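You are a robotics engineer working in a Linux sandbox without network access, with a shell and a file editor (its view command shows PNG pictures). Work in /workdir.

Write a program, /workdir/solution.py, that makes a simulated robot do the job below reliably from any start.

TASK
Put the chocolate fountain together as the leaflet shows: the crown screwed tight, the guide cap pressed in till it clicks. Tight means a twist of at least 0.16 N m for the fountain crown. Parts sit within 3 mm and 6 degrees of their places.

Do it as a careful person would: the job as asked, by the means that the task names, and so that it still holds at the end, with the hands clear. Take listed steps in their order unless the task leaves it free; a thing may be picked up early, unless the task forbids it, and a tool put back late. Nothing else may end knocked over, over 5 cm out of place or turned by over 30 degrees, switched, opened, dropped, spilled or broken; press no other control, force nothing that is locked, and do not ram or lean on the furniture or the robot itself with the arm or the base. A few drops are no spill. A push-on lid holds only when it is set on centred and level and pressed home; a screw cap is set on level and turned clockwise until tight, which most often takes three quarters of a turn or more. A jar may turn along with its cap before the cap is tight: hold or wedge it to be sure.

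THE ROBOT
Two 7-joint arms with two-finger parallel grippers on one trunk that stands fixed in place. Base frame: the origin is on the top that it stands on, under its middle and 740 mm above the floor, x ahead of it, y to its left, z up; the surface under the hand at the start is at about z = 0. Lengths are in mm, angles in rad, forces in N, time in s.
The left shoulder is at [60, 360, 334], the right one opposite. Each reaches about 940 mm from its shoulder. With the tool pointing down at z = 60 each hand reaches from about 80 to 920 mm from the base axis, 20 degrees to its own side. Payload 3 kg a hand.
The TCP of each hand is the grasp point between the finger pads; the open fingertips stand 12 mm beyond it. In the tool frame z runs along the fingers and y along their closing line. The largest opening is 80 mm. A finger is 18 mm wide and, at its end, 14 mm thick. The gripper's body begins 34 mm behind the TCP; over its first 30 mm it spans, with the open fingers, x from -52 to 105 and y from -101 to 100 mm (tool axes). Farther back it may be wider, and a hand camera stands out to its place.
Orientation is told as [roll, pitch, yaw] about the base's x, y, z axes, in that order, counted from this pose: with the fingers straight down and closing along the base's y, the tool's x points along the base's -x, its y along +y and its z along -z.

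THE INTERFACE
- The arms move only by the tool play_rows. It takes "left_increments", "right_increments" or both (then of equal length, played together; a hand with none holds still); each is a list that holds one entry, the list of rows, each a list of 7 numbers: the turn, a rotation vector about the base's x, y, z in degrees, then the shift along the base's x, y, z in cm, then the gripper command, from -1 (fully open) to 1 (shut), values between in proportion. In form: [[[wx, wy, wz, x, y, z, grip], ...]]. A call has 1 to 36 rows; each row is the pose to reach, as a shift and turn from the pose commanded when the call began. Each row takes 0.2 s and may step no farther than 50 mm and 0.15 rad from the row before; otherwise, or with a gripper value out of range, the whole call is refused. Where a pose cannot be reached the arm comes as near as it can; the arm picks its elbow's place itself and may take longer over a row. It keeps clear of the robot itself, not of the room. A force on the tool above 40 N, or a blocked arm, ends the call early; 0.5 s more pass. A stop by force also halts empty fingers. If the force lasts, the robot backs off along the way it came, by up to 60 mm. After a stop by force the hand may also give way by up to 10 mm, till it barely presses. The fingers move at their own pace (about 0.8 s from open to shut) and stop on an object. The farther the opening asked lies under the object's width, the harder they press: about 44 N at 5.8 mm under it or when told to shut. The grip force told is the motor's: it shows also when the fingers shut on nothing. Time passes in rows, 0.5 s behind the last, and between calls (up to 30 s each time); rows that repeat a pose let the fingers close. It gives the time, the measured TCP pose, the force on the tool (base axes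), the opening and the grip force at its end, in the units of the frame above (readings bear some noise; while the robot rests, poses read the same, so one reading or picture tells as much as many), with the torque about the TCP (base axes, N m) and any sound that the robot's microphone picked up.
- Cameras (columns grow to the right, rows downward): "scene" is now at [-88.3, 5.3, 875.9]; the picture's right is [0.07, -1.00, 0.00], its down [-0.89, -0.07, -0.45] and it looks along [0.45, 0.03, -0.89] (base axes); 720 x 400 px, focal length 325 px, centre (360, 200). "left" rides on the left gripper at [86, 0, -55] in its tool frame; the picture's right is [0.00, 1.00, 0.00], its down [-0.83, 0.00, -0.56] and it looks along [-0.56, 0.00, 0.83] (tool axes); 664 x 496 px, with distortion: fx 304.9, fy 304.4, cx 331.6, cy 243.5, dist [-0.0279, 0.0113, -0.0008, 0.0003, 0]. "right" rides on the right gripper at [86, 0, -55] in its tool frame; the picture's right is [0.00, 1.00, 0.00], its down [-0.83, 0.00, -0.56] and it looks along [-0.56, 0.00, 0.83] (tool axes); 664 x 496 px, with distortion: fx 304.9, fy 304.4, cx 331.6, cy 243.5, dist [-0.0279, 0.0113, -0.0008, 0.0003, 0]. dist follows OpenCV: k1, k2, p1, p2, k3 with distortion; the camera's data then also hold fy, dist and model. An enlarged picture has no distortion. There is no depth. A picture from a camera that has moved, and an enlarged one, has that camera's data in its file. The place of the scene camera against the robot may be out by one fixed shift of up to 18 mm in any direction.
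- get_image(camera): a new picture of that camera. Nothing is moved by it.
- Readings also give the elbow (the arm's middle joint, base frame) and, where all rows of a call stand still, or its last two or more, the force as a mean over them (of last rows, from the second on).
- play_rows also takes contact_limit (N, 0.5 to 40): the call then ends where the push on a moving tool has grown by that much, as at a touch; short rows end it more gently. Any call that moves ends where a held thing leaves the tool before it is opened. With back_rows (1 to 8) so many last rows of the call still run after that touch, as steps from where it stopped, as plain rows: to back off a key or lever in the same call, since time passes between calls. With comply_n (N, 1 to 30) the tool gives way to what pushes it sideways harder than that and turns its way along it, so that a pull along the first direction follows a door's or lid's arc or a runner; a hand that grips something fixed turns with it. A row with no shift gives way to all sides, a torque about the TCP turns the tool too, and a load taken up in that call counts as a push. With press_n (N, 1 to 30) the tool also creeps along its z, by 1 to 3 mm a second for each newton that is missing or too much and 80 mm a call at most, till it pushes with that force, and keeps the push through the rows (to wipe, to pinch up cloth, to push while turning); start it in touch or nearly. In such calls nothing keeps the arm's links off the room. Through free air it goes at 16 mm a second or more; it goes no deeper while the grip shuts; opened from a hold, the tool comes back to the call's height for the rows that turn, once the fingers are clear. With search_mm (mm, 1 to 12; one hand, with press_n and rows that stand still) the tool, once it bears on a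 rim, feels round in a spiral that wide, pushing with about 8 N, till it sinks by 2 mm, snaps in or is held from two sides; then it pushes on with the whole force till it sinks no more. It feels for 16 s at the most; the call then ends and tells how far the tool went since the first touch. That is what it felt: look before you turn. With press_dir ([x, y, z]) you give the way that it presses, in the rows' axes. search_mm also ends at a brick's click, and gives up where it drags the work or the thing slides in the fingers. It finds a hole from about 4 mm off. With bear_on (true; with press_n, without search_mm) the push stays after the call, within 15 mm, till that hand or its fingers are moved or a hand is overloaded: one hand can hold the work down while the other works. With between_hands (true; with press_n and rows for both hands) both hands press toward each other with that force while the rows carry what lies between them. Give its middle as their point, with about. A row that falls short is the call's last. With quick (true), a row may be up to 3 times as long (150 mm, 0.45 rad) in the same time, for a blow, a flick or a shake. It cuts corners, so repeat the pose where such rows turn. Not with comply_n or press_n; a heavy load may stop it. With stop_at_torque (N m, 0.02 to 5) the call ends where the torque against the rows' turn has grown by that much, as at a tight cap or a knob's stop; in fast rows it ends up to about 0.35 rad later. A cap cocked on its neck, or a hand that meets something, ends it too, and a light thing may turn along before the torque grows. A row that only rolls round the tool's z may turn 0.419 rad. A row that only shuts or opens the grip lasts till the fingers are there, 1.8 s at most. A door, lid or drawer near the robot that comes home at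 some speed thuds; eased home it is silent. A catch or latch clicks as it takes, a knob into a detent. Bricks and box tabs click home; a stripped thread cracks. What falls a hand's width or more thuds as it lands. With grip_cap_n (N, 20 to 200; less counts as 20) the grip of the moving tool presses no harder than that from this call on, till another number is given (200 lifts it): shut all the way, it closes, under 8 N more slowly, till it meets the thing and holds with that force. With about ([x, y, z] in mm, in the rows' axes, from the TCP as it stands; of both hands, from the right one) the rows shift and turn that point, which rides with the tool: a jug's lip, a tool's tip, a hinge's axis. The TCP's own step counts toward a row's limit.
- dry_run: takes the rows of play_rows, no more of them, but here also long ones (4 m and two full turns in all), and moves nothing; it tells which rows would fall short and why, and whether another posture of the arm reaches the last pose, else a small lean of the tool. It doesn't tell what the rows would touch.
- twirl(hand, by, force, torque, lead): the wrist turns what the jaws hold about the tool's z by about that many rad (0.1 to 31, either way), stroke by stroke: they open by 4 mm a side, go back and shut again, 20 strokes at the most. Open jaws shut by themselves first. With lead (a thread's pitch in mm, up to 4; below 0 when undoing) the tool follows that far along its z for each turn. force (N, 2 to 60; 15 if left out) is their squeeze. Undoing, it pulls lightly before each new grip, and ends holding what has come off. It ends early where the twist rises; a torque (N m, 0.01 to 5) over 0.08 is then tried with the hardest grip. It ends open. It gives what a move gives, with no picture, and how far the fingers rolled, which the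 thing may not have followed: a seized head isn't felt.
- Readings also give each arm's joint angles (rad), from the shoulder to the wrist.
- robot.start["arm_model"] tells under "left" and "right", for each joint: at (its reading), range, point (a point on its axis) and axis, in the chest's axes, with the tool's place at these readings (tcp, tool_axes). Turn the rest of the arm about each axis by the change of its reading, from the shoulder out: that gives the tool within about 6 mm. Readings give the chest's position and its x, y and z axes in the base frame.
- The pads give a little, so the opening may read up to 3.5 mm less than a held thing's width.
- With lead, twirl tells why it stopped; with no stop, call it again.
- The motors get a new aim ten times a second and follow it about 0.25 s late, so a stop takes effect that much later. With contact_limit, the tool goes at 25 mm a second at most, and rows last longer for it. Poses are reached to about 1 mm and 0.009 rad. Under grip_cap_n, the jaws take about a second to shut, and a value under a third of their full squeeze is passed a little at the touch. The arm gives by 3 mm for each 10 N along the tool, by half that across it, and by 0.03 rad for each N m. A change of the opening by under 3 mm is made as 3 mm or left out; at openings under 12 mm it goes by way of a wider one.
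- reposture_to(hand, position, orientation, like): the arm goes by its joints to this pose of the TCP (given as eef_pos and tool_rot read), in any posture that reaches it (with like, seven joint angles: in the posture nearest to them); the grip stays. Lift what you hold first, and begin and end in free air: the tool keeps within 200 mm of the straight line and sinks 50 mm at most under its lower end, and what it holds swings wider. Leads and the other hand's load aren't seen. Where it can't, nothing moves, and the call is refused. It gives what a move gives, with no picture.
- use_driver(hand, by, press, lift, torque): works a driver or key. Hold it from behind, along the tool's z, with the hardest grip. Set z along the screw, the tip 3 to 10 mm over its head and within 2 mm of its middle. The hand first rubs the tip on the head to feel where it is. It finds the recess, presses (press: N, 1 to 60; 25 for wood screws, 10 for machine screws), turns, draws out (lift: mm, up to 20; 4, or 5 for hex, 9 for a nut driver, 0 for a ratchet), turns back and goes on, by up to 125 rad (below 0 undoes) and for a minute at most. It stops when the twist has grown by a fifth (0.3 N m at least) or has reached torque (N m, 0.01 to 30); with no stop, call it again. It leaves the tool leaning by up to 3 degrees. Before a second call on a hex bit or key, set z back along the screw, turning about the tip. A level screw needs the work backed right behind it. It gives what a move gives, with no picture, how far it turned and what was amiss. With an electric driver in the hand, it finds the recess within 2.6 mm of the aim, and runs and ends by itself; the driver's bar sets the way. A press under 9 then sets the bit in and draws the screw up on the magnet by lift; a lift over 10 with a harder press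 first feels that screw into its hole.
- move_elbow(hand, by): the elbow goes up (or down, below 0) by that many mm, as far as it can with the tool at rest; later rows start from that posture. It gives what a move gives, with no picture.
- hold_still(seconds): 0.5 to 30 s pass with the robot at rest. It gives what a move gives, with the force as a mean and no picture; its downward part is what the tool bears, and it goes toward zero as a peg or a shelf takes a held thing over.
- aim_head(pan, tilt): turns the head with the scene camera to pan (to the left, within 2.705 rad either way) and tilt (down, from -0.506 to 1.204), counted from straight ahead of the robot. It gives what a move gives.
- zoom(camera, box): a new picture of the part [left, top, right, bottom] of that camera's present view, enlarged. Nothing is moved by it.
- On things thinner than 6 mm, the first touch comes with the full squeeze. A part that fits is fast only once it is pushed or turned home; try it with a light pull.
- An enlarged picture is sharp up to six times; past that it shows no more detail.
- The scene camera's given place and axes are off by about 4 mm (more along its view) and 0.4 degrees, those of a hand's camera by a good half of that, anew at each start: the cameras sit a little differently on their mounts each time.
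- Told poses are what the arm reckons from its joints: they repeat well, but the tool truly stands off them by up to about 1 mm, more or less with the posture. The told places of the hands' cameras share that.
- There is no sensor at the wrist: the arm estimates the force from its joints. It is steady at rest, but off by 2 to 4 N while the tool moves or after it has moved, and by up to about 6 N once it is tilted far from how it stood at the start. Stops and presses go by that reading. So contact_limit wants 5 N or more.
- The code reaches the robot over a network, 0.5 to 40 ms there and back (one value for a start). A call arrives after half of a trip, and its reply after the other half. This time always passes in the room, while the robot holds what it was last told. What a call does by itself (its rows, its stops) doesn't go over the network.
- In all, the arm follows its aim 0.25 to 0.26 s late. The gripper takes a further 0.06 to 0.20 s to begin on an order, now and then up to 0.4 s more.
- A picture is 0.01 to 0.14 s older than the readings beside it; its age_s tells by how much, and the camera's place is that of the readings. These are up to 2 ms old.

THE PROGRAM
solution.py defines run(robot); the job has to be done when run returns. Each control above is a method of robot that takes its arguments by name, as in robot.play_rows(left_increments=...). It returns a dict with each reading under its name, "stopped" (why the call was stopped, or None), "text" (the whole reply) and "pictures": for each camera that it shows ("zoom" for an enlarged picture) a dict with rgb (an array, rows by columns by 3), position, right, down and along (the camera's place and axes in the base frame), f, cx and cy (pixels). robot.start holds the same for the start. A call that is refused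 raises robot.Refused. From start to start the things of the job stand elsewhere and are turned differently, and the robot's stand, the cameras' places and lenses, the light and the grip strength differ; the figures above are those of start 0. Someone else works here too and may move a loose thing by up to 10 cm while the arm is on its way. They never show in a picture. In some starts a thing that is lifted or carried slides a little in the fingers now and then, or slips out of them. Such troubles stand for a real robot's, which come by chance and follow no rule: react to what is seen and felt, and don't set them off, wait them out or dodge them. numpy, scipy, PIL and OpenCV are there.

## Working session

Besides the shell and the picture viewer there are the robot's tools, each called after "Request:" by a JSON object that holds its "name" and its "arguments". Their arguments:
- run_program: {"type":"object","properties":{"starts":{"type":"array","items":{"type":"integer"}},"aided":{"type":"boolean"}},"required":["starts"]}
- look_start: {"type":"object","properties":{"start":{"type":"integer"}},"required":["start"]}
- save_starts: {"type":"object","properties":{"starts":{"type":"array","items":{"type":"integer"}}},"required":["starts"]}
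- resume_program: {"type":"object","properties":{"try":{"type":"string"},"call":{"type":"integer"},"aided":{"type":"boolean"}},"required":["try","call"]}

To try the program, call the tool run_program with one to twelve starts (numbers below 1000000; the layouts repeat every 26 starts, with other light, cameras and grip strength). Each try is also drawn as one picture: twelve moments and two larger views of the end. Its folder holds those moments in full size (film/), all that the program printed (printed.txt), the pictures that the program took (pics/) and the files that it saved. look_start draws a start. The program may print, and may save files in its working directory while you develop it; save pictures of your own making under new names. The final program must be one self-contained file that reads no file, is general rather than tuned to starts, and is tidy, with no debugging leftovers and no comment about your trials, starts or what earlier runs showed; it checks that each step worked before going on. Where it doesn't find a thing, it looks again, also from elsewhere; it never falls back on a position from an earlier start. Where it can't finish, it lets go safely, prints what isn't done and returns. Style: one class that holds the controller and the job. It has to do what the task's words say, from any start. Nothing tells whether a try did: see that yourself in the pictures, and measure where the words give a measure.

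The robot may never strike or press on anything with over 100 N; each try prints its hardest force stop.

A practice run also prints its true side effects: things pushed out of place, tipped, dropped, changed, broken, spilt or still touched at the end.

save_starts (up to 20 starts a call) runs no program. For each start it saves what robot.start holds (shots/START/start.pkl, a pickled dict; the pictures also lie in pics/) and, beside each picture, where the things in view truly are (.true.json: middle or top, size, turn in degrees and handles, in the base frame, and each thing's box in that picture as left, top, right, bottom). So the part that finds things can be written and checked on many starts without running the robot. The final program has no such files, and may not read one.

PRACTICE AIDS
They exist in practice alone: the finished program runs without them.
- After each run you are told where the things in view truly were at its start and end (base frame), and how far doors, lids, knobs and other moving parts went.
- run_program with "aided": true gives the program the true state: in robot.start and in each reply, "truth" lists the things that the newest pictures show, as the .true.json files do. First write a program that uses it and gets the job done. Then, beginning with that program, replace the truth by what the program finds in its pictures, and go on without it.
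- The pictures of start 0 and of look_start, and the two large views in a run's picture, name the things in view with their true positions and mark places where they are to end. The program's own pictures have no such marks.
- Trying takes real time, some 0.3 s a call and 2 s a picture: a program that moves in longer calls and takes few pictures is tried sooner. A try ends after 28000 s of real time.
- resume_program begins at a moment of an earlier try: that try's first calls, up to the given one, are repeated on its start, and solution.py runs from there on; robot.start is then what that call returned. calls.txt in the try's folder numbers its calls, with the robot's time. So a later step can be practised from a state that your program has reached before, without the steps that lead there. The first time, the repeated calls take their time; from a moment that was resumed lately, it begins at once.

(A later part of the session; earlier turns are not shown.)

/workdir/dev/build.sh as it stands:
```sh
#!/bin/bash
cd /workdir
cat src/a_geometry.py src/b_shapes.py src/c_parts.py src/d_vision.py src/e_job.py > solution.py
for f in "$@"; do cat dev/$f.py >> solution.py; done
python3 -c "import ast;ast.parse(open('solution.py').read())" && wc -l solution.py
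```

```bash
cd /workdir && cat src/a_geometry.py src/b_shapes.py src/c_parts.py
```

```text
"""Puts the chocolate fountain together with two arms.

Every part is a turned shape. It is found by matching its outline to the edges in a picture: from
the head camera to learn roughly where it is, then from the hand's camera before it is taken,
while it is held and before it is fitted. Touch tells when it is home. Units are mm, rad and N.
"""
from contextlib import suppress
from itertools import product
from types import SimpleNamespace as Record

import cv2
import numpy as np
from scipy.ndimage import maximum_filter1d
from scipy.spatial.transform import Rotation

X, Y, Z = np.eye(3)


# ---------------------------------------------------------------- poses (4 x 4 matrices)

def pose(place=(0, 0, 0), turn=(0, 0, 0)):
    """The pose at a place, turned by a rotation vector."""
    matrix = np.eye(4)
    matrix[:3, :3] = cv2.Rodrigues(np.array(turn, float))[0]
    matrix[:3, 3] = place
    return matrix


def apply(matrix, points):
    return np.asarray(points, float) @ matrix[:3, :3].T + matrix[:3, 3]


def moved(matrix, shift=(0, 0, 0), turn=(0, 0, 0), about=None):
    """A pose turned about a point (its own origin by default), then shifted, in base axes."""
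    about = matrix[:3, 3] if about is None else np.asarray(about, float)
    return pose(about + shift, turn) @ pose(-about) @ matrix


def turn_between(start, end):
    return Rotation.from_matrix(end[:3, :3] @ start[:3, :3].T).as_rotvec()


def swing(start, end):
    """The shortest turn that takes one unit vector to another."""
    axis = np.cross(start, end)
    size = np.linalg.norm(axis)
    return axis / size * np.arctan2(size, start @ end) if size > 1e-9 else np.pi * X * (start @ end < 0)


def angle(first, second):
    return float(np.linalg.norm(swing(first, second)))


def heading(vector):
    return float(np.arctan2(vector[1], vector[0]))


def apart(places, place):
    """Distance as seen from above."""
    return np.linalg.norm(np.subtract(places, place)[..., :2], axis=-1)


def wrap(value, period=2 * np.pi):
    return (value + period / 2) % period - period / 2


def unit(vectors):
    return vectors / np.maximum(np.linalg.norm(vectors, axis=-1, keepdims=True), 1e-9)


def grid(reach, step, first=X, second=Y):
    """Shifts that cover a square in the plane of two directions."""
    ticks = np.arange(-round(reach / step), round(reach / step) + 1) * step
    return (ticks[:, None, None] * first + ticks[None, :, None] * second).reshape(-1, 3)


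# ---------------------------------------------------------------- shapes
# An edge sample is a row of: point, direction, the normals of its two faces, and 1 if it is sharp.

RADII = np.arange(0, 84, 2)


def edge_rows(points, directions, first, second, sharp=True):
    columns = [np.broadcast_to(c, np.shape(points)) for c in (points, directions, first, second)]
    return np.column_stack(columns + [np.full(len(points), float(sharp))])


def straight_edge(start, end, first, second, spacing=1.0):
    start, end = np.array(start, float), np.array(end, float)
    count = max(2, int(np.linalg.norm(end - start) / spacing))
    points = start + (np.arange(count)[:, None] + 0.5) / count * (end - start)
    return edge_rows(points, unit(end - start), first, second)


def round_about_z(angles):
    """Outward and forward directions along a circle."""
    cos, sin = np.cos(angles), np.sin(angles)
    return np.column_stack([cos, sin, 0 * cos]), np.column_stack([-sin, cos, 0 * cos])


def square_post(foot, shoulder, top, tip=2.0):
    """Edges of an 8 mm square drive post with a tapered tip."""
    rows = []
    for out, side in zip(*round_about_z(np.arange(4) * np.pi / 2)):
        slope = [unit(d * (top - shoulder) + (4 - tip) * Z) for d in (out, side)]
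        corner, peak = 4 * (out + side), tip * (out + side) + top * Z
        rows += [straight_edge(corner + foot * Z, corner + shoulder * Z, out, side, 0.5),
                 straight_edge(corner + shoulder * Z, peak, *slope, 0.5),
                 straight_edge(corner + shoulder * Z, corner - 8 * side + shoulder * Z, out, slope[0], 0.5),
                 straight_edge(peak, peak - 2 * tip * side, slope[0], Z, 0.5)]
    return np.vstack(rows)


def screw_flight(radius, core, foot, top, pitch, thickness):
    """Edges of the auger's flight. Its upper end points along x."""
    angles = -np.arange(0, (top - foot) / pitch * 2 * np.pi, 1 / radius)
    out, forward = round_about_z(angles)
    rim = radius * out + (top + angles * pitch / (2 * np.pi))[:, None] * Z
    along = unit(forward * radius + Z * pitch / (2 * np.pi))
    up = np.cross(out, along)
    return np.vstack([edge_rows(rim, along, out, up), edge_rows(rim - thickness * Z, along, out, -up),
                      straight_edge((core, 0, top), (radius, 0, top), Y, Z, 0.2)])


def turned(name, profile, extra=None, flight=None, black=False, bowl=False):
    """A shape turned from a profile of (radius, height) points that has its material on the left.

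    Extra edges make it keyed. Creases, the edges inside its outline, hardly show on black or white.
    Its relief is its height at each of RADII; only a bowl is wide enough to reach into.
    """
    profile = np.array(profile, float)
    normals = unit(np.diff(profile, axis=0)[:, ::-1] * (1, -1))
    rows = [] if extra is None else [extra]
    for (radius, height), before, after in zip(profile, np.roll(normals, 1, axis=0), normals):
        if radius > 0:
            out, forward = round_about_z(np.linspace(0, 2 * np.pi, int(2 * np.pi * radius), endpoint=False))
            rows.append(edge_rows(radius * out + height * Z, forward, before[0] * out + before[1] * Z,
                                  after[0] * out + after[1] * Z, before @ after < 0.85))
    edges, relief = np.vstack(rows), np.full(len(RADII), -np.inf)
    skin = np.vstack([*np.linspace(profile[:-1], profile[1:], 60),
                      np.column_stack([np.hypot(*edges[:, :2].T), edges[:, 2]])])
    np.maximum.at(relief, np.round(skin[:, 0] / RADII[1]).astype(int), skin[:, 1])
    return Record(name=name, faces=np.hstack([profile[:-1], profile[1:]]), normals=normals, edges=edges,
                  relief=relief if bowl else np.maximum.accumulate(relief[::-1])[::-1], flight=flight, black=black,
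                  creases=0.35 if black or flight else 0.8, keyed=extra is not None,
                  radius=profile[:, 0].max(), height=profile[:, 1].max())


def stacked(lower, upper, height):
    """One shape made of two that share their axis."""
    flight = upper.flight and tuple(np.add(upper.flight, (0, 0, height, height, 0, 0)))
    return Record(name="fountain", faces=np.vstack([lower.faces, upper.faces + (0, height, 0, height)]),
                  normals=np.vstack([lower.normals, upper.normals]),
                  edges=np.vstack([lower.edges, upper.edges + height * np.eye(13)[2]]),
                  relief=np.maximum(lower.relief, upper.relief + height), flight=flight, black=False,
                  creases=upper.creases, keyed=upper.keyed and not flight,
                  radius=lower.radius, height=max(lower.height, height + upper.height))


def rod(radius, length):
    return turned("rod", [(0, 0), (radius, 0), (radius, length), (0, length)])


def frame(name, loops):
    """A shape that is only edges: closed loops of corner points."""
    edges = np.vstack([straight_edge(start, end, Z, -Z, 4) for loop in loops for start, end in zip(loop, loop[1:])])
    return Record(name=name, faces=np.zeros((0, 4)), normals=np.zeros((0, 2)), edges=edges, flight=None, black=False,
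                  creases=1.0, radius=np.hypot(*edges[:, :2].T).max(), height=edges[:, 2].max())


def box(low, high, spacing=12):
    """Points that fill a box."""
    ticks = [np.linspace(a, b, int(np.ceil((b - a) / spacing)) + 1) for a, b in zip(low, high)]
    return np.stack(np.meshgrid(*ticks), -1).reshape(-1, 3)


def middle(shape, where):
    return apply(where, Z * shape.height / 2)


def bulk(shape):
    """The radius of a ball round a shape."""
    return np.hypot(shape.radius, shape.height / 2)


def slender(shape):
    return shape.height > 3 * shape.radius


def skeleton(shape, where):
    """Enough points on a shape's edges to tell what it touches."""
    return apply(where, shape.edges[::9, :3])


def distance(shape, where, points):
    """How far each point is from a shape and from all that lies under it."""
    x, y, z = apply(np.linalg.inv(where), points).T
    if shape is LEAFLET:
        return np.max([abs(x) - 210, z - 264, y - 96, 0.5 * z - 0.865 * (y + 96)], axis=0) - 6
    solid = np.isfinite(shape.relief)
    return np.hypot(np.hypot(x, y)[:, None] - RADII[solid], np.maximum(z[:, None] - shape.relief[solid], 0)).min(1)


def tier(name, radius):
    dome = [(18 + (radius - 18.1) * share, height) for share, height in ((1, 1), (0.79, 7), (0.46, 13.3), (0, 17))]
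    return turned(name, dome + [(18, 35), (15.3, 35), (15.3, 18.5), (16.5, 14), (radius - 3, 1), dome[0]])


FLIGHT = (11, 4, 18, 111.7, 17.1, 2)
BASE = turned("base", [(0, 3), (62.3, 3), (65.8, 7), (59, 56), (80.3, 86), (75.7, 86), (54.9, 60), (12.45, 60),
                       (12.45, 69), (10.95, 72), (0, 72)], square_post(72, 80, 83), bowl=True)
COUPLING = turned("drive coupling", [(0, 0), (10.95, 0), (10.95, 14), (0, 14)], square_post(14, 23, 26), black=True)
AUGER = turned("auger", [(0, 0), (10, 0), (10, 14), (4, 14), (4, 114), (2.5, 114), (2.5, 128), (1.2, 130), (0, 130)],
               screw_flight(*FLIGHT), FLIGHT)
TUBE = turned("riser tube", [(12.9, 0), (25, 0), (25, 4), (18, 4), (18, 44), (15, 44), (15, 144.5), (14, 148),
                             (12.9, 148), (12.9, 0)])
LARGE, MIDDLE, SMALL = tier("large tier", 58), tier("middle tier", 47), tier("small tier", 36)
SPACER = turned("spacer", [(16.3, 0), (18.95, 0), (18.95, 20), (16.3, 20), (15.3, 18), (15.3, 2), (16.3, 0)],
                black=True)
CROWN = turned("crown", [(16, 0), (20, 0), (20, 18), (25, 26), (22.4, 26), (17.1, 18), (13.3, 18), (12.4, 16),
                         (12.4, 9), (16, 9), (16, 0)])
CAP = turned("guide cap", [(0, 0), (10.8, 0), (11.8, 2), (11.8, 6), (15, 6), (15, 9), (9, 9), (9, 27), (7, 29),
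                           (0, 29)], black=True)
BOARD = frame("board", [[(-390, -150, 0), (390, -150, 0), (390, 150, 0), (-390, 150, 0), (-390, -150, 0)]])
LEAFLET = frame("leaflet", [[(-210, -96, 2), (-210, 56, 264), (210, 56, 264), (210, -96, 2), (-210, -96, 2)],
                            [(-210, -20, 2), (-210, 96, 2), (210, 96, 2), (210, -20, 2)],
                            [(-126, 80, 2), (-126, 36, 190)], [(126, 80, 2), (126, 36, 190)]])
PEG = rod(6, 11)  # the auger stands on it
BOARD_TOP = 12.0
PLAINEST_FIRST = [shape.name for shape in (TUBE, LARGE, MIDDLE, SMALL, AUGER, CROWN, SPACER, CAP, COUPLING)]

# The leaflet's steps: the part, the height on it where it is gripped, its width there, the height
# of its seat over the base's foot, and how far above that it may rest when it is first set on.
STEPS = [(COUPLING, 15, 22, 72, 0), (AUGER, 101, 22, 86, 0), (TUBE, 128, 30, 60, 0),
         (LARGE, 35, 36, 87, 0), (SPACER, 19, 38, 122, 0), (MIDDLE, 35, 36, 125, 2.5), (SPACER, 19, 38, 160, 2.5),
         (SMALL, 32, 36, 163, 5), (CROWN, 24, 49, 199, 6), (CAP, 32, 18, 211.2, 1.2)]
THREAD_PITCH = 2.0
TIGHT = 0.16  # N m


# ---------------------------------------------------------------- the arms
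# An arm's roll is its last joint's angle from the middle of its range. Hand points are in the tool frame.

DOWN = pose(turn=np.pi * Y)
PALM, TIP = 34, 12  # behind and beyond the TCP
HAND = np.vstack([box((-22, -101, -PALM), (22, 101, -PALM)), box((-32, -101, -95), (32, 101, -70), 24),
                  box((-52, -15, -85), (-30, 15, -45)), box((32, -13, -80), (105, 13, -46), 15),
                  box((-45, -80, -150), (45, 45, -115), 24)])
FINGER = rod(8, PALM + TIP)
ROLL_MIDDLE, STROKE = -np.pi / 4, 4.9
EASY_JOINTS = (0.0, 0.0, 2.1, 0.0, 1.1, 0.0)  # from the second on
LINK = 358  # about the length of the upper arm and of the forearm
GIVE = 0.43  # mm per N along the tool
STEEPEST = 1.35  # the hand's greatest lean from upright
EMPTY = 6  # shut fingers with less of a gap hold nothing
BARRED = 100  # the cost of a pose that can't be used


def fingers(opening):
    return np.array([(x, side * (opening / 2 + y), z) for side in (-1, 1) for x in (-9, 9)
                     for y, z in ((0, TIP), (14, TIP), (26, -20))])


def upward(tool):
    """The steepest direction in which open fingers slide off a thing."""
    return unit(Z - tool[2, 1] * tool[:3, 1])


def tool_yaw(arm, place, roll):
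    return heading(place - arm.shoulder) + arm.side * (roll + ROLL_MIDDLE)


def roll_of(arm, tool):
    return wrap(arm.side * (heading(-tool[:3, 0]) - tool_yaw(arm, tool[:3, 3], 0)))


def stance(arm, where, height, roll, lean=0, aside=0):
    """The tool on or beside a thing's axis, so high over its foot, pointing down that axis or leaning from it."""
    place = apply(where, Z * height)
    return (pose(place, swing(Z, where[:3, 2])) @ pose(turn=Z * tool_yaw(arm, place, roll))
            @ pose(X * aside, Y * lean) @ DOWN)


def stands(part):
    return part.pose[2, 2] > 0.8


def ways_to_hold(part):
    """Along its axis, else aslant, else anyhow so as to get it into the open.

    Each way is a pose, a height over it, the opening to spare, and holds as (lean, offset, cost).
    """
    def both(holds):
        return [(side * lean, side * aside, cost) for lean, aside, cost in holds for side in (-1, 1)]

    shape, aside = part.shape, 5 * stands(part)
    aslant = both([(0.2, min(13, 0.35 * part.width) * stands(part), 7)]
                  + [(lean, aside, 5 + 4 * lean + 5 * (lean > STEEPEST)) for lean in (0.37, *np.arange(1, 11) / 4)])
    bodies = [apply(pose(Z * part.grip, Y * lean) @ DOWN, HAND) for lean, _, _ in aslant]
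    aslant = [hold for hold, body in zip(aslant, bodies) if all(distance(shape, pose(), body[body[:, 2] > 0]) > 4)]
    ways = [(part.pose, part.grip, 18, [(0, 0, 0)] + both([(0.12, aside, 2)])),
            (part.pose, min(part.grip, shape.height - 2), 18, aslant)]
    if slender(shape) and not stands(part):
        ways += [(part.pose, height, 24, both([(1.55, 0, 25)])) for height in (70, 25)]
    elif bulk(shape) < 30 and not stands(part):
        ways.append((pose(middle(shape, part.pose)), 0, 28, [(0, 0, 25)] + both([(0.25, 0, 25), (0.5, 0, 25)])))
    return ways


def wrist_of(arm, tool):
    return apply(tool, 88 * unit(apply(np.linalg.inv(tool), arm.shoulder) * (1, 1, 0)) - 207 * Z)


def strain(arm, tool):
    """Near 0 for an easy pose; over 2 where the arm is at the end of its reach or of its roll."""
    span = np.linalg.norm(wrist_of(arm, tool) - arm.shoulder)
    return max(0, span - 675) / 18 + max(0, 275 - span) / 25 + (roll_of(arm, tool) / 2.3) ** 4


def effort(arm, place):
    """The strain of working at a place on the board and over it."""
    crowding = max(0, 380 - apart(place, arm.shoulder * (1, -1, 1))) / 100
    return crowding + sum(strain(arm, stance(arm, pose(place), height, 0)) for height in (30, 260))


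def arc(arm, start, end):
    """Poses from start to end that go round the shoulder and keep the roll within its range."""
    polar, leans = [], []
    for tool in (start, end):
        out, yaw = tool[:3, 3] - arm.shoulder, tool_yaw(arm, tool[:3, 3], roll_of(arm, tool))
        polar.append(np.array([heading(out), np.hypot(*out[:2]), out[2], yaw]))
        leans.append(pose(turn=-Z * yaw) @ moved(tool, -tool[:3, 3]))
    change, tip = polar[1] - polar[0], turn_between(*leans)
    length = np.linalg.norm([change[0] * max(polar[0][1], polar[1][1]), change[1], change[2]])
    way = []
    for share in np.linspace(0, 1, 2 + int(max(length / 42, np.linalg.norm([change[3], *tip]) / 0.135))):
        bearing, reach, rise, yaw = polar[0] + share * change
        place = arm.shoulder + (reach * np.cos(bearing), reach * np.sin(bearing), rise)
        way.append(pose(place, Z * yaw) @ moved(leans[0], turn=share * tip))
    return way
```

```bash
cd /workdir && cat src/d_vision.py
```

```text
# ---------------------------------------------------------------- seeing
# A view is a picture with its camera and the solids that may hide things in it. Things in it that are
# accounted for are blanked out: known ones altogether, traced ones along their edges.

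EDGE_FLOOR = 3.0
ANY_WAY_UP = (5, 5, 0.2, 0.5)  # the doubt about a fallen part


def view_of(picture):
    return Record(rgb=np.float32(picture["rgb"]), eye=np.array(picture["position"], float), focal=picture["f"],
                  axes=np.column_stack([picture["right"], picture["down"], picture["along"]]),
                  centre=np.array([picture["cx"], picture["cy"]]) - 0.5, solids=[], known=[], traced=[], fields={},
                  blurred={})


def hidden(shape, points, eye):
    """Which points (in the shape's frame) the shape hides from the eye."""
    ray = eye - points
    (r0, z0, r1, z1), (nr, nz) = shape.faces.T, shape.normals.T
    level = nr * r0 + nz * z0 - nz * points[:, 2:]
    slope = nz * ray[:, 2:]
    pp, pr, rr = ((a[:, :2] * b[:, :2]).sum(1, keepdims=True) for a, b in ((points, points), (points, ray), (ray, ray)))
    a, b, c = nr ** 2 * rr - slope ** 2, nr ** 2 * pr + level * slope, nr ** 2 * pp - level ** 2
    root = np.sqrt(np.maximum(b * b - a * c, 0))
    t = (np.stack([root, -root]) - b) / np.where(abs(a) < 1e-9, 1e-9, a)
    r = np.sqrt(np.maximum(pp + 2 * pr * t + rr * t * t, 0)) - r0
    z = points[:, 2:] + ray[:, 2:] * t - z0
    share = (r * (r1 - r0) + z * (z1 - z0)) / ((r1 - r0) ** 2 + (z1 - z0) ** 2)
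    behind = ((t > 0) & (t < 1) & (share >= 0) & (share <= 1) & (abs(nr * r + nz * z) < 0.01)).any((0, 2))
    if shape.flight:
        radius, _, foot, top, pitch, thickness = shape.flight
        x, y, z = (points + unit(ray) * np.arange(1, 40, 1.2)[:, None, None]).T
        under = (top - z + np.arctan2(y, x) * pitch / (2 * np.pi)) % pitch
        behind |= ((np.hypot(x, y) < radius) & (under < thickness) & (z + under > foot) & (z + under < top)).any(1)
    return behind


def flanks(shape, eye):
    """Edge samples where the line of sight grazes the turned faces."""
    rows = [np.zeros((0, 13))]
    for (r0, z0, r1, z1), (nr, nz) in zip(shape.faces, shape.normals):
        cosine = (r0 - nz * (eye[2] - z0) / nr) / (np.hypot(*eye[:2]) + 1e-6) if nr > 0.01 else 2
        if abs(cosine) < 1:
            for out in round_about_z(heading(eye) + np.arccos(cosine) * np.array([1, -1]))[0]:
                normal, toward = nr * out + nz * Z, 0.01 * unit(eye - r0 * out - z0 * Z)
                rows.append(straight_edge(r0 * out + z0 * Z, r1 * out + z1 * Z, normal + toward, normal - toward))
    return np.vstack(rows)


def project(view, points):
    local = (points - view.eye) @ view.axes
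    return local[..., :2] / np.maximum(local[..., 2:], 1) * view.focal + view.centre


def in_picture(view, pixels, margin=4):
    return ((pixels > margin) & (pixels < np.array(view.rgb.shape[1::-1]) - 1 - margin)).all(-1)


def outline(view, shape, where, count, cropped=True):
    """About so many visible edge samples of a shape: points, pixels, outward normals, weights."""
    eye = apply(np.linalg.inv(where), view.eye)
    rows = np.vstack([shape.edges, flanks(shape, eye)])
    first, second = (((eye - rows[:, :3]) * rows[:, k:k + 3]).sum(1) > 0 for k in (6, 9))
    rows = np.column_stack([rows, first != second])[(first != second) | (first & (rows[:, 12] > 0))]
    if cropped:
        rows = rows[in_picture(view, project(view, apply(where, rows[:, :3])))]
    rows = rows[np.unique(np.linspace(0, len(rows), 2 * count, endpoint=False).astype(int))] if len(rows) else rows
    lifted = rows[:, :3] + 0.2 * unit(rows[:, 6:9] + rows[:, 9:12])
    free = ~hidden(shape, lifted, eye)
    for solid, at in view.solids if cropped else []:
        inverse = np.linalg.inv(at)
        free[free] = ~hidden(solid, apply(inverse @ where, lifted[free]), apply(inverse, view.eye))
    rows, lifted = rows[free], lifted[free]
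    points, rim = apply(where, rows[:, :3]), rows[:, 13] > 0
    if shape.black:
        rim[rim] = ~hidden(shape, lifted[rim], 2 * lifted[rim] - eye)
    pixels = project(view, points)
    normals = unit(project(view, apply(where, rows[:, :3] + 0.1 * rows[:, 3:6])) - pixels)[:, ::-1] * (1, -1)
    normals *= np.where(((project(view, apply(where, lifted)) - pixels) * normals).sum(1) < 0, -1, 1)[:, None]
    inner = shape.creases * (0.4 if shape.black and not cropped else 1)
    return Record(points=points, pixels=pixels, normals=normals, rim=rim, weights=np.where(rim, 1.0, inner))


def edge_field(view, shrink):
    """Per pixel of a reduced picture: twice the direction across the edge there, as a complex number."""
    shrink = max(1, int(round(shrink)))
    key = (shrink, len(view.known))
    if key not in view.fields:
        size = np.array(view.rgb.shape[1::-1]) // shrink
        small = cv2.resize(view.rgb[:size[1] * shrink, :size[0] * shrink], tuple(size), interpolation=cv2.INTER_AREA)
        small = cv2.GaussianBlur(small, (0, 0), 0.7)
        dx, dy = (cv2.Sobel(small, cv2.CV_32F, *order, scale=1 / 8) for order in ((1, 0), (0, 1)))
        xx, yy, xy = ((a * b).sum(2) for a, b in ((dx, dx), (dy, dy), (dx, dy)))
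        field = (xx - yy + 2j * xy) / (xx + yy + EDGE_FLOOR ** 2)
        mask = np.zeros(field.shape, np.uint8)
        for shape, where in view.known:
            pixels = project(view, apply(where, shape.edges[:, :3]))
            cv2.fillConvexPoly(mask, cv2.convexHull(np.int32((pixels + 0.5) / shrink)), 1)
        for shape, where in view.traced:
            columns, rows = np.int32(outline(view, shape, where, 3000).pixels / shrink).T
            mask[np.minimum(rows, size[1] - 1), np.minimum(columns, size[0] - 1)] = 1
        field[cv2.dilate(mask, np.ones((3, 3))) > 0] = 0
        view.fields[key] = np.pad(field[1:-1, 1:-1], 1).astype(np.complex64)
    return view.fields[key], shrink


def scan(view, shape, where, shifts, step, count=70, cropped=True):
    """How well (-1 to 1) the outline matches the picture for each shift of a pose."""
    seen = outline(view, shape, where, count, cropped)
    if len(seen.points) < 10:
        return np.zeros(len(shifts))
    field, shrink = edge_field(view, 0.6 * step * view.focal / np.linalg.norm(seen.points.mean(0) - view.eye))
    points, shifts = (np.float32(p @ view.axes) for p in (seen.points - view.eye, shifts))
    scale = np.float32(view.focal / shrink) / np.maximum(points[:, 2] + shifts[:, 2:], 1)
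    column, row = (np.clip((points[:, k] + shifts[:, k:k + 1]) * scale + np.float32((view.centre[k] + 0.5) / shrink),
                           0, field.shape[1 - k] - 1).astype(np.int32) for k in (0, 1))
    wanted = np.complex64((seen.normals @ (1, -1j)) ** 2 * seen.weights / seen.weights.sum())
    return (field.ravel()[row * field.shape[1] + column] @ wanted).real


def nearest_edges(view, seen, reach):
    """For each sample: how many pixels along its normal the likeliest edge lies, and how clear it is."""
    blur = 1 if reach < 8 else 2 if reach < 20 else 3
    if blur not in view.blurred:
        view.blurred[blur] = cv2.GaussianBlur(view.rgb, (0, 0), 0.7 * blur)
    stride = 0.5 * blur
    offsets = np.arange(-int(reach / stride) - 2, int(reach / stride) + 3) * stride
    sideways = np.array([-3, -1, 1, 3])[:, None, None, None] * (seen.normals[:, None, ::-1] * (1, -1))
    spots = np.float32(seen.pixels[:, None] + offsets[:, None] * seen.normals[:, None] + sideways)
    colours = cv2.remap(view.blurred[blur], spots.reshape(-1, len(offsets), 2), None, cv2.INTER_CUBIC,
                        borderMode=cv2.BORDER_REPLICATE).reshape(4, -1, len(offsets), 3).mean(0)
    contrast = np.linalg.norm(colours[:, 2:] - colours[:, :-2], axis=2)
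    before, peak, after = contrast[:, :-2], contrast[:, 1:-1], contrast[:, 2:]
    bend = np.maximum(2 * peak - before - after, 1e-6)
    offsets = offsets[2:-2] + stride * np.clip((after - before) / bend / 2, -1, 1)
    clear = (peak >= before) * (peak > after) * peak ** 2 / (peak ** 2 + EDGE_FLOOR ** 2)
    best = np.argmax(clear * peak ** 0.3 * np.exp(-(offsets / reach) ** 2), axis=1)[:, None]
    return np.take_along_axis(offsets, best, 1)[:, 0], np.take_along_axis(clear, best, 1)[:, 0]


def refine(views, shape, where, doubt, reach=2.0):
    """Pulls a pose onto the edges. The doubt of the start is (sideways, height, tilt, yaw)."""
    start, pivot = where, (0, 0, shape.height / 2)
    stiffness = np.diag(np.array(doubt, float)[[0, 0, 1, 2, 2, 3]] ** -2)
    for width in np.geomspace(reach, 0.3, 6).repeat(2):
        centre, axes = apply(where, pivot), where[:3, :3]
        normal = stiffness.copy()
        pull = stiffness @ np.hstack([(apply(start, pivot) - centre) @ axes, turn_between(where, start) @ axes])
        hits = total = 0
        for view in views:
            seen = outline(view, shape, where, 220)
            if len(seen.points) < 10:
                continue
            local = (seen.points - view.eye) @ view.axes
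            pixel = np.median(local[:, 2]) / view.focal
            offsets, clear = nearest_edges(view, seen, max(2.0, 1.5 * width / pixel))
            slant = -(seen.normals * local[:, :2]).sum(1, keepdims=True) / local[:, 2:]
            across = np.hstack([seen.normals, slant]) @ view.axes.T * (view.focal * pixel / local[:, 2:])
            rates = np.hstack([across @ axes, np.cross(seen.points - centre, across) @ axes])
            errors, spread = offsets * pixel, max(0.5 * width, 0.8 * pixel)
            weights = seen.weights * clear / (1 + (errors / spread) ** 2) ** 2 * 40 / seen.weights.sum() / spread ** 2
            normal += rates.T @ (rates * weights[:, None])
            pull += rates.T @ (errors * weights)
            hits += seen.weights @ (clear * (abs(errors) < max(0.3, 1.2 * pixel)))
            total += seen.weights.sum()
        step = np.linalg.solve(normal, pull)
        where = moved(where, axes @ step[:3], axes @ step[3:], centre)
    return Record(pose=where, match=hits / max(total, 30))


def off_centre(view, point):
    """0 in the middle of the picture, 1 at its border."""
    return np.max(abs(2 * project(view, point) / view.rgb.shape[1::-1] - 1))


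def looks_black(view, shape, where):
    """Whether the picture is much darker just inside the outline than just outside it."""
    seen = outline(view, shape, where, 60)
    pixels = seen.pixels[seen.rim]
    across = 1.5 * view.focal / np.linalg.norm(where[:3, 3] - view.eye) * seen.normals[seen.rim]
    if len(pixels) < 10:
        return False
    inside, outside = (cv2.remap(view.rgb, np.float32(pixels + side * across)[None], None, cv2.INTER_LINEAR).mean(2)
                       for side in (-1, 1.5))
    return np.percentile(inside, 65) < 0.5 * np.percentile(outside, 75)


def search(views, shape, guesses, shifts, doubt, cropped=True):
    """The best fit among all the shifts of all the guessed poses."""
    step, peaks, fits = np.linalg.norm(shifts[1] - shifts[0]), [], []
    for guess in guesses:
        view = min(views, key=lambda view: off_centre(view, middle(shape, guess)))
        scores = scan(view, shape, guess, shifts, step, cropped=cropped)
        peaks.append((scores.max(), moved(guess, shifts[scores.argmax()]), view))
    for score, where, view in sorted(peaks, key=lambda peak: -peak[0])[:8 + min(len(peaks) // 7, 16)]:
        fit = refine([view], shape, where, doubt, max(0.5, 1.2 * step))
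        wrong_colour = not cropped and looks_black(view, shape, fit.pose) != shape.black
        fits.append(Record(pose=fit.pose, match=fit.match, quality=(fit.match + score) / 2 - 0.2 * wrong_colour))
    return max(fits, key=lambda fit: fit.quality)


def measure(views, shape, guesses, shifts, doubt):
    """The exact pose of a shape in close views. The last view is the one that shows its key."""
    fit = search(views[:1], shape, guesses, shifts, doubt)
    if shape.keyed:
        turns = [fit.pose @ pose(turn=Z * yaw) for yaw in np.radians(np.arange(-45, 45, 5))]
        fit = search(views[-1:], shape, turns, grid(0.6, 0.3), (0.5, 0.5, 0.003, 0.1))
    return refine(views, shape, fit.pose, doubt, 0.6)


def levelled(views, shape, where):
    """A measured pose, made exactly upright if it is nearly so."""
    if angle(where[:3, 2], Z) > 0.04:
        return where
    level = moved(where, turn=swing(where[:3, 2], Z), about=middle(shape, where))
    return refine(views, shape, level, (1, 1, 1e-4, 0.1), 0.8).pose


def attitude(views, shape, guesses):
    """The exact pose of a part that may lie any way up, in close views from two sides."""
    fits = []
    for first, second in (views, views[::-1]):
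        where = search([first], shape, guesses, grid(14, 2), ANY_WAY_UP).pose
        for size in (0.06,) if slender(shape) else (0.3, 0.12):
            turns = size * grid(1, 1, *where[:3, :2].T)
            jiggled = [moved(where, turn=turn, about=middle(shape, where)) for turn in turns]
            where = search([first], shape, spun(shape, jiggled), grid(5, 1), ANY_WAY_UP).pose
        sight = np.arange(-20, 21)[:, None] * unit(middle(shape, where) - first.eye)
        where = moved(where, sight[scan(second, shape, where, sight, 1.5).argmax()])
        fits.append(refine(views, shape, where, ANY_WAY_UP))
    return max(fits, key=lambda fit: fit.match)


def spun(shape, poses, ways=8):
    """The poses; those of the auger turned about its axis in several ways, as each looks different."""
    yaws = np.arange(ways if shape.flight else 1) * 2 * np.pi / ways
    return [where @ pose(turn=Z * yaw) for where in poses for yaw in yaws]


def upright(shape, places):
    """Poses of a part that stands on the board at one of these places."""
    return spun(shape, [pose((x, y, BOARD_TOP)) for x, y, *_ in places])


def leaning(shape, places):
    """Poses of a low part that has one side on the board's edge and the other on the table."""
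    spans = np.unique(np.maximum(shape.radius * np.array([1.1, 1.6]), 2 * BOARD_TOP))
    return [pose((x, y, BOARD_TOP * shape.radius / span), axis * np.arcsin(BOARD_TOP / span))
            for x, y, *_ in places for span in spans for axis in round_about_z(np.arange(8) * np.pi / 4)[0]
            if not slender(shape)]


def fallen(shape, places, fountain=None):
    """Poses of a part that has come down at one of these places, or there on the fountain."""
    tilts = (0, 30, 55, 80, 105, 135, 180) if shape is not SPACER else (0, 30, 60, 90)
    if slender(shape):
        tilts = (0, 78, 92, 104) if fountain else (92,)
    poses = []
    for tilt in np.radians(tilts):
        count = 1 + int((63 if slender(shape) else 14) * np.sin(tilt))
        for axis in round_about_z(np.arange(count) * 2 * np.pi / count)[0]:
            for place in places:
                where = pose(place, axis * tilt) @ pose(-Z * shape.height / 2)
                points, ground = skeleton(shape, where), place[2]
                if fountain:
                    ring = np.linalg.norm(points[:, :2] - fountain.pose[:2, 3], axis=1) / RADII[1]
                    relief = fountain.shape.relief.take(ring.astype(int), mode="clip")
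                    ground = np.maximum(ground, fountain.pose[2, 3] + relief)
                poses.append(moved(where, Z * (ground - points[:, 2]).max()))
    return spun(shape, poses, 3)


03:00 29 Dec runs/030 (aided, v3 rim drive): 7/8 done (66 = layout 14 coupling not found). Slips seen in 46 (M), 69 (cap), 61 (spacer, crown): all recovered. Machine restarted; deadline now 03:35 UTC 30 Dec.
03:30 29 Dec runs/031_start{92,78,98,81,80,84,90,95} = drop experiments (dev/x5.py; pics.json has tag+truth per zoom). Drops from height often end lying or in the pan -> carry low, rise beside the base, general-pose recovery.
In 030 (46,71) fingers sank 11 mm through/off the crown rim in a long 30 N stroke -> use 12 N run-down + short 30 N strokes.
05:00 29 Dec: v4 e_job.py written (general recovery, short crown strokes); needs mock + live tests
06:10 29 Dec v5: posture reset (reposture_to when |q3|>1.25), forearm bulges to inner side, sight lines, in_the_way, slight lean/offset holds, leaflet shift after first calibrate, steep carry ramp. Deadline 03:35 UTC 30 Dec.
```

```bash
cd /workdir && dev/build.sh debug && cp -r src tmp/src_v5
```

```text
1465 solution.py
```

Request:
{"name": "run_program", "arguments": {"starts": [130,119,121,123,124,125,107,122], "aided": true}}

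```text
start 130: the program ran to its end; ended at 543 s after 320 calls; force stops 0; side effects: none; picture: runs/035_start130/film.png
truly, at the start (base frame, mm): fountain base middle [441.0, -29.0, 55.0], turned 135.0 degrees; drive coupling middle [553.0, 68.0, 25.0], turned -145.0 degrees; white auger middle [539.0, -213.0, 77.0], turned 135.0 degrees; riser tube middle [670.0, -193.0, 86.0], turned -50.0 degrees; large tier middle [135.0, 162.0, 30.0], turned -96.0 degrees; black spacer middle [667.0, -367.0, 18.0], turned 53.0 degrees; middle tier middle [278.0, 42.0, 30.0], turned 135.0 degrees; black spacer middle [473.0, -197.0, 22.0], turned 114.0 degrees; small tier middle [401.0, 148.0, 30.0], turned 156.0 degrees; fountain crown middle [300.0, 205.0, 25.0], turned 135.0 degrees; guide cap middle [260.0, 257.0, 27.0], turned 61.0 degrees; fountain board middle [448.0, -22.0, 12.0], turned 135.0 degrees; fountain leaflet middle [284.0, -295.0, 133.0], turned 140.0 degrees
truly, at the end (base frame, mm): fountain base middle [441.0, -29.0, 55.0], turned 135.0 degrees; drive coupling middle [441.0, -29.0, 97.0], turned 133.0 degrees; riser tube middle [441.0, -29.0, 146.0], turned -35.0 degrees; large tier middle [440.0, -29.0, 116.0], turned -133.0 degrees; black spacer middle [441.0, -29.0, 182.0], turned -94.0 degrees; middle tier middle [441.0, -28.0, 154.0], turned 85.0 degrees; small tier middle [441.0, -29.0, 192.0], turned -65.0 degrees; fountain crown middle [441.0, -29.0, 224.0], turned 113.0 degrees; guide cap middle [441.0, -29.0, 237.0], turned 29.0 degrees
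The fountain is together: the crown is tight and the cap has clicked.
END #320 t543 real 3170

start 119: the program ran to its end; ended at 541 s after 323 calls; force stops 0; side effects: none; picture: runs/035_start119/film.png
truly, at the start (base frame, mm): fountain base middle [640.0, -267.0, 52.0], turned -177.0 degrees; drive coupling middle [619.0, -112.0, 25.0], turned 99.0 degrees; white auger middle [430.0, -226.0, 77.0], turned 91.0 degrees; riser tube middle [389.0, -368.0, 86.0], turned -33.0 degrees; large tier middle [466.0, 342.0, 30.0], turned 93.0 degrees; black spacer middle [558.0, -423.0, 18.0], turned -76.0 degrees; middle tier middle [393.0, 132.0, 30.0], turned -85.0 degrees; black spacer middle [473.0, -153.0, 22.0], turned -3.0 degrees; small tier middle [624.0, 70.0, 30.0], turned 163.0 degrees; fountain crown middle [522.0, 161.0, 25.0], turned 81.0 degrees; guide cap middle [562.0, 296.0, 27.0], turned -161.0 degrees; fountain board middle [497.0, -25.0, 12.0], turned 91.0 degrees
truly, at the end (base frame, mm): fountain base middle [641.0, -267.0, 52.0], turned -177.0 degrees; drive coupling middle [646.0, -267.0, 94.0], turned -177.0 degrees; large tier middle [648.0, -267.0, 113.0], turned 140.0 degrees; black spacer middle [655.0, -266.0, 178.0], turned 40.0 degrees; middle tier middle [652.0, -267.0, 151.0], turned -13.0 degrees; small tier middle [656.0, -266.0, 189.0], turned -110.0 degrees; fountain crown middle [659.0, -266.0, 220.0], turned 147.0 degrees; guide cap middle [660.0, -266.0, 233.0], turned 143.0 degrees
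!! set aside #96 large tier lean 0.01
!! set aside #285 guide cap lean 0.01
The fountain is together: the crown is tight and the cap has clicked.
END #323 t541 real 2755

start 121: the program ran to its end; ended at 563 s after 345 calls; force stops 0; side effects: none; picture: runs/035_start121/film.png
truly, at the start (base frame, mm): fountain base middle [490.0, -17.0, 55.0], turned 89.0 degrees; drive coupling middle [605.0, -64.0, 25.0], turned -145.0 degrees; white auger middle [428.0, -217.0, 77.0], turned 89.0 degrees; riser tube middle [384.0, -342.0, 86.0], turned -177.0 degrees; large tier middle [438.0, 283.0, 30.0], turned 89.0 degrees; black spacer middle [422.0, -135.0, 22.0], turned -94.0 degrees; middle tier middle [637.0, 369.0, 25.0], turned -1.0 degrees; black spacer middle [609.0, -369.0, 22.0], turned -1.0 degrees; small tier middle [633.0, 122.0, 30.0], turned 13.0 degrees; fountain crown middle [558.0, 247.0, 25.0], turned 89.0 degrees; guide cap middle [490.0, 188.0, 27.0], turned -50.0 degrees; fountain board middle [500.0, -17.0, 12.0], turned 89.0 degrees; fountain leaflet middle [210.0, -62.0, 133.0], turned 92.0 degrees
truly, at the end (base frame, mm): fountain base middle [490.0, -17.0, 55.0], turned 89.0 degrees; drive coupling middle [490.0, -17.0, 97.0], turned 180.0 degrees; large tier middle [490.0, -17.0, 116.0], turned -5.0 degrees; middle tier middle [490.0, -17.0, 154.0], turned 23.0 degrees; black spacer middle [490.0, -17.0, 182.0], turned 168.0 degrees; small tier middle [490.0, -17.0, 192.0], turned 106.0 degrees; fountain crown middle [490.0, -17.0, 224.0], turned -5.0 degrees; guide cap middle [490.0, -17.0, 237.0], turned -69.0 degrees
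!! set aside #42 drive coupling lean 0.50
Trying again: the crown is not where it was.
The fountain is together: the crown is tight and the cap has clicked.
END #345 t563 real 2981

start 123: the program ran to its end; ended at 561 s after 323 calls; force stops 0; side effects: none; picture: runs/035_start123/film.png
truly, at the start (base frame, mm): fountain base middle [629.0, 122.0, 55.0], turned 172.0 degrees; drive coupling middle [598.0, -137.0, 25.0], turned 101.0 degrees; white auger middle [438.0, -205.0, 77.0], turned 89.0 degrees; riser tube middle [627.0, -236.0, 86.0], turned -67.0 degrees; large tier middle [446.0, 343.0, 30.0], turned 153.0 degrees; black spacer middle [603.0, -377.0, 22.0], turned 169.0 degrees; middle tier middle [487.0, -43.0, 30.0], turned -31.0 degrees; black spacer middle [363.0, -357.0, 22.0], turned -113.0 degrees; small tier middle [675.0, -52.0, 27.0], turned 116.0 degrees; fountain crown middle [575.0, 256.0, 25.0], turned 89.0 degrees; guide cap middle [562.0, 337.0, 27.0], turned 89.0 degrees; fountain board middle [513.0, -7.0, 12.0], turned 89.0 degrees; fountain leaflet middle [210.0, -76.0, 133.0], turned 91.0 degrees
truly, at the end (base frame, mm): fountain base middle [630.0, 122.0, 55.0], turned 172.0 degrees; large tier middle [630.0, 122.0, 116.0], turned 103.0 degrees; black spacer middle [630.0, 122.0, 182.0], turned 31.0 degrees; middle tier middle [629.0, 122.0, 154.0], turned 129.0 degrees; small tier middle [630.0, 122.0, 192.0], turned -91.0 degrees; fountain crown middle [629.0, 122.0, 224.0], turned 48.0 degrees; guide cap middle [629.0, 122.0, 237.0], turned 61.0 degrees
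!! set aside #69 riser tube lean 0.00
The fountain is together: the crown is tight and the cap has clicked.
END #323 t561 real 2993

start 124: the program ran to its end; ended at 583 s after 344 calls; force stops 0; side effects: none; picture: runs/035_start124/film.png
truly, at the start (base frame, mm): fountain base middle [495.0, -30.0, 55.0], turned 90.0 degrees; drive coupling middle [608.0, -60.0, 25.0], turned -34.0 degrees; white auger middle [435.0, -230.0, 77.0], turned 90.0 degrees; riser tube middle [640.0, -257.0, 86.0], turned -138.0 degrees; large tier middle [443.0, 336.0, 30.0], turned -96.0 degrees; black spacer middle [481.0, -391.0, 22.0], turned 150.0 degrees; middle tier middle [430.0, 135.0, 30.0], turned 90.0 degrees; black spacer middle [595.0, -330.0, 22.0], turned -158.0 degrees; small tier middle [606.0, 160.0, 30.0], turned 9.0 degrees; fountain crown middle [509.0, 225.0, 25.0], turned 176.0 degrees; guide cap middle [569.0, 294.0, 27.0], turned -1.0 degrees; fountain board middle [505.0, -30.0, 12.0], turned 90.0 degrees
truly, at the end (base frame, mm): fountain base middle [495.0, -30.0, 55.0], turned 90.0 degrees; drive coupling middle [495.0, -31.0, 97.0], turned -89.0 degrees; large tier middle [496.0, -30.0, 116.0], turned 126.0 degrees; middle tier middle [496.0, -30.0, 154.0], turned -107.0 degrees; black spacer middle [496.0, -30.0, 182.0], turned 5.0 degrees; small tier middle [496.0, -30.0, 192.0], turned 93.0 degrees; fountain crown middle [495.0, -30.0, 224.0], turned 52.0 degrees; guide cap middle [495.0, -30.0, 237.0], turned -43.0 degrees
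!! set aside #43 drive coupling lean 0.50
The fountain is together: the crown is tight and the cap has clicked.
END #344 t583 real 2965

start 125: the program ran to its end; ended at 484 s after 296 calls; force stops 0; side effects: none; picture: runs/035_start125/film.png
truly, at the start (base frame, mm): fountain base middle [435.0, -7.0, 55.0], turned 142.0 degrees; drive coupling middle [573.0, 49.0, 25.0], turned 116.0 degrees; white auger middle [549.0, -202.0, 77.0], turned 136.0 degrees; riser tube middle [683.0, -41.0, 86.0], turned -14.0 degrees; large tier middle [146.0, 176.0, 30.0], turned -152.0 degrees; black spacer middle [785.0, -187.0, 22.0], turned -54.0 degrees; middle tier middle [282.0, 47.0, 30.0], turned 136.0 degrees; black spacer middle [521.0, -273.0, 22.0], turned 22.0 degrees; small tier middle [417.0, 226.0, 30.0], turned -75.0 degrees; fountain crown middle [300.0, 210.0, 25.0], turned 136.0 degrees; guide cap middle [317.0, 141.0, 27.0], turned 53.0 degrees; fountain board middle [453.0, -13.0, 12.0], turned 136.0 degrees; fountain leaflet middle [306.0, -308.0, 133.0], turned 146.0 degrees
truly, at the end (base frame, mm): fountain base middle [436.0, -7.0, 55.0], turned 142.0 degrees; drive coupling middle [435.0, -7.0, 97.0], turned 51.0 degrees; riser tube middle [435.0, -7.0, 146.0], turned 38.0 degrees; large tier middle [435.0, -7.0, 116.0], turned -157.0 degrees; black spacer middle [435.0, -7.0, 144.0], turned -90.0 degrees; middle tier middle [435.0, -7.0, 154.0], turned 89.0 degrees; black spacer middle [435.0, -7.0, 182.0], turned 48.0 degrees; small tier middle [435.0, -7.0, 192.0], turned 136.0 degrees; fountain crown middle [435.0, -7.0, 224.0], turned 151.0 degrees; guide cap middle [435.0, -7.0, 237.0], turned 28.0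 degrees
The fountain is together: the crown is tight and the cap has clicked.
END #296 t484 real 2622

start 107: the program ran to its end; ended at 670 s after 371 calls; force stops 0; side effects: none; picture: runs/035_start107/film.png
truly, at the start (base frame, mm): fountain base middle [475.0, -59.0, 55.0], turned -91.0 degrees; drive coupling middle [604.0, -58.0, 25.0], turned -8.0 degrees; white auger middle [444.0, -244.0, 77.0], turned 91.0 degrees; riser tube middle [408.0, -317.0, 86.0], turned 163.0 degrees; large tier middle [437.0, 256.0, 30.0], turned 91.0 degrees; black spacer middle [624.0, -183.0, 22.0], turned -151.0 degrees; middle tier middle [400.0, 124.0, 30.0], turned 85.0 degrees; black spacer middle [442.0, -408.0, 22.0], turned 95.0 degrees; small tier middle [618.0, 97.0, 30.0], turned -71.0 degrees; fountain crown middle [538.0, 217.0, 25.0], turned -11.0 degrees; guide cap middle [536.0, 288.0, 27.0], turned 175.0 degrees; fountain board middle [509.0, -42.0, 12.0], turned 91.0 degrees
truly, at the end (base frame, mm): fountain base middle [476.0, -59.0, 55.0], turned -91.0 degrees; drive coupling middle [497.0, -28.0, 82.0], turned 32.0 degrees; white auger middle [453.0, 75.0, 23.0], turned 101.0 degrees; large tier middle [475.0, -59.0, 116.0], turned -81.0 degrees; black spacer middle [475.0, -59.0, 182.0], turned -99.0 degrees; middle tier middle [475.0, -59.0, 154.0], turned -5.0 degrees; small tier middle [475.0, -59.0, 192.0], turned -41.0 degrees; fountain crown middle [476.0, -59.0, 224.0], turned -177.0 degrees; guide cap middle [476.0, -59.0, 237.0], turned 130.0 degrees
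COAX at 47.7 above goal
!! #85 stopped in row 4 (right hand): it sank and bears again, or is held from two sides; the commanded pose is now the measured one
Trying again: the riser tube did not go on.
!! #88 thud
COAX at 41.0 above goal
Trying again: the riser tube did not go on.
COAX at 30.5 above goal
Trying again: the riser tube did not go on.
!! #161 stopped in row 5 (right hand): the held thing left the tool; the commanded pose is now the measured one
Trying again: the spacer slipped out.
Trying again: the spacer is not where it was.
The fountain is together: the crown is tight and the cap has clicked.
END #371 t670 real 3632

start 122: the program ran to its end; ended at 605 s after 334 calls; force stops 0; side effects: none; picture: runs/035_start122/film.png
truly, at the start (base frame, mm): fountain base middle [457.0, -81.0, 55.0], turned -21.0 degrees; drive coupling middle [604.0, -33.0, 25.0], turned 137.0 degrees; white auger middle [435.0, -230.0, 77.0], turned 90.0 degrees; riser tube middle [403.0, -341.0, 86.0], turned -168.0 degrees; large tier middle [448.0, 321.0, 30.0], turned 160.0 degrees; black spacer middle [480.0, -219.0, 22.0], turned -8.0 degrees; middle tier middle [430.0, 135.0, 30.0], turned 90.0 degrees; black spacer middle [613.0, -208.0, 22.0], turned -150.0 degrees; small tier middle [641.0, 62.0, 30.0], turned 22.0 degrees; fountain crown middle [520.0, 178.0, 25.0], turned 14.0 degrees; guide cap middle [558.0, 345.0, 27.0], turned -60.0 degrees; fountain board middle [505.0, -30.0, 12.0], turned 90.0 degrees
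truly, at the end (base frame, mm): fountain base middle [457.0, -81.0, 55.0], turned -21.0 degrees; drive coupling middle [457.0, -81.0, 97.0], turned 161.0 degrees; large tier middle [457.0, -81.0, 116.0], turned -1.0 degrees; black spacer middle [457.0, -81.0, 182.0], turned -101.0 degrees; middle tier middle [457.0, -82.0, 154.0], turned -11.0 degrees; small tier middle [457.0, -81.0, 192.0], turned -103.0 degrees; fountain crown middle [457.0, -81.0, 224.0], turned -109.0 degrees; guide cap middle [457.0, -81.0, 237.0], turned -106.0 degrees
COAX at 9.8 above goal
Trying again: the small tier did not go on.
COAX at 11.3 above goal
Trying again: the small tier did not go on.
The fountain is together: the crown is tight and the cap has clicked.
END #334 t605 real 3645
```

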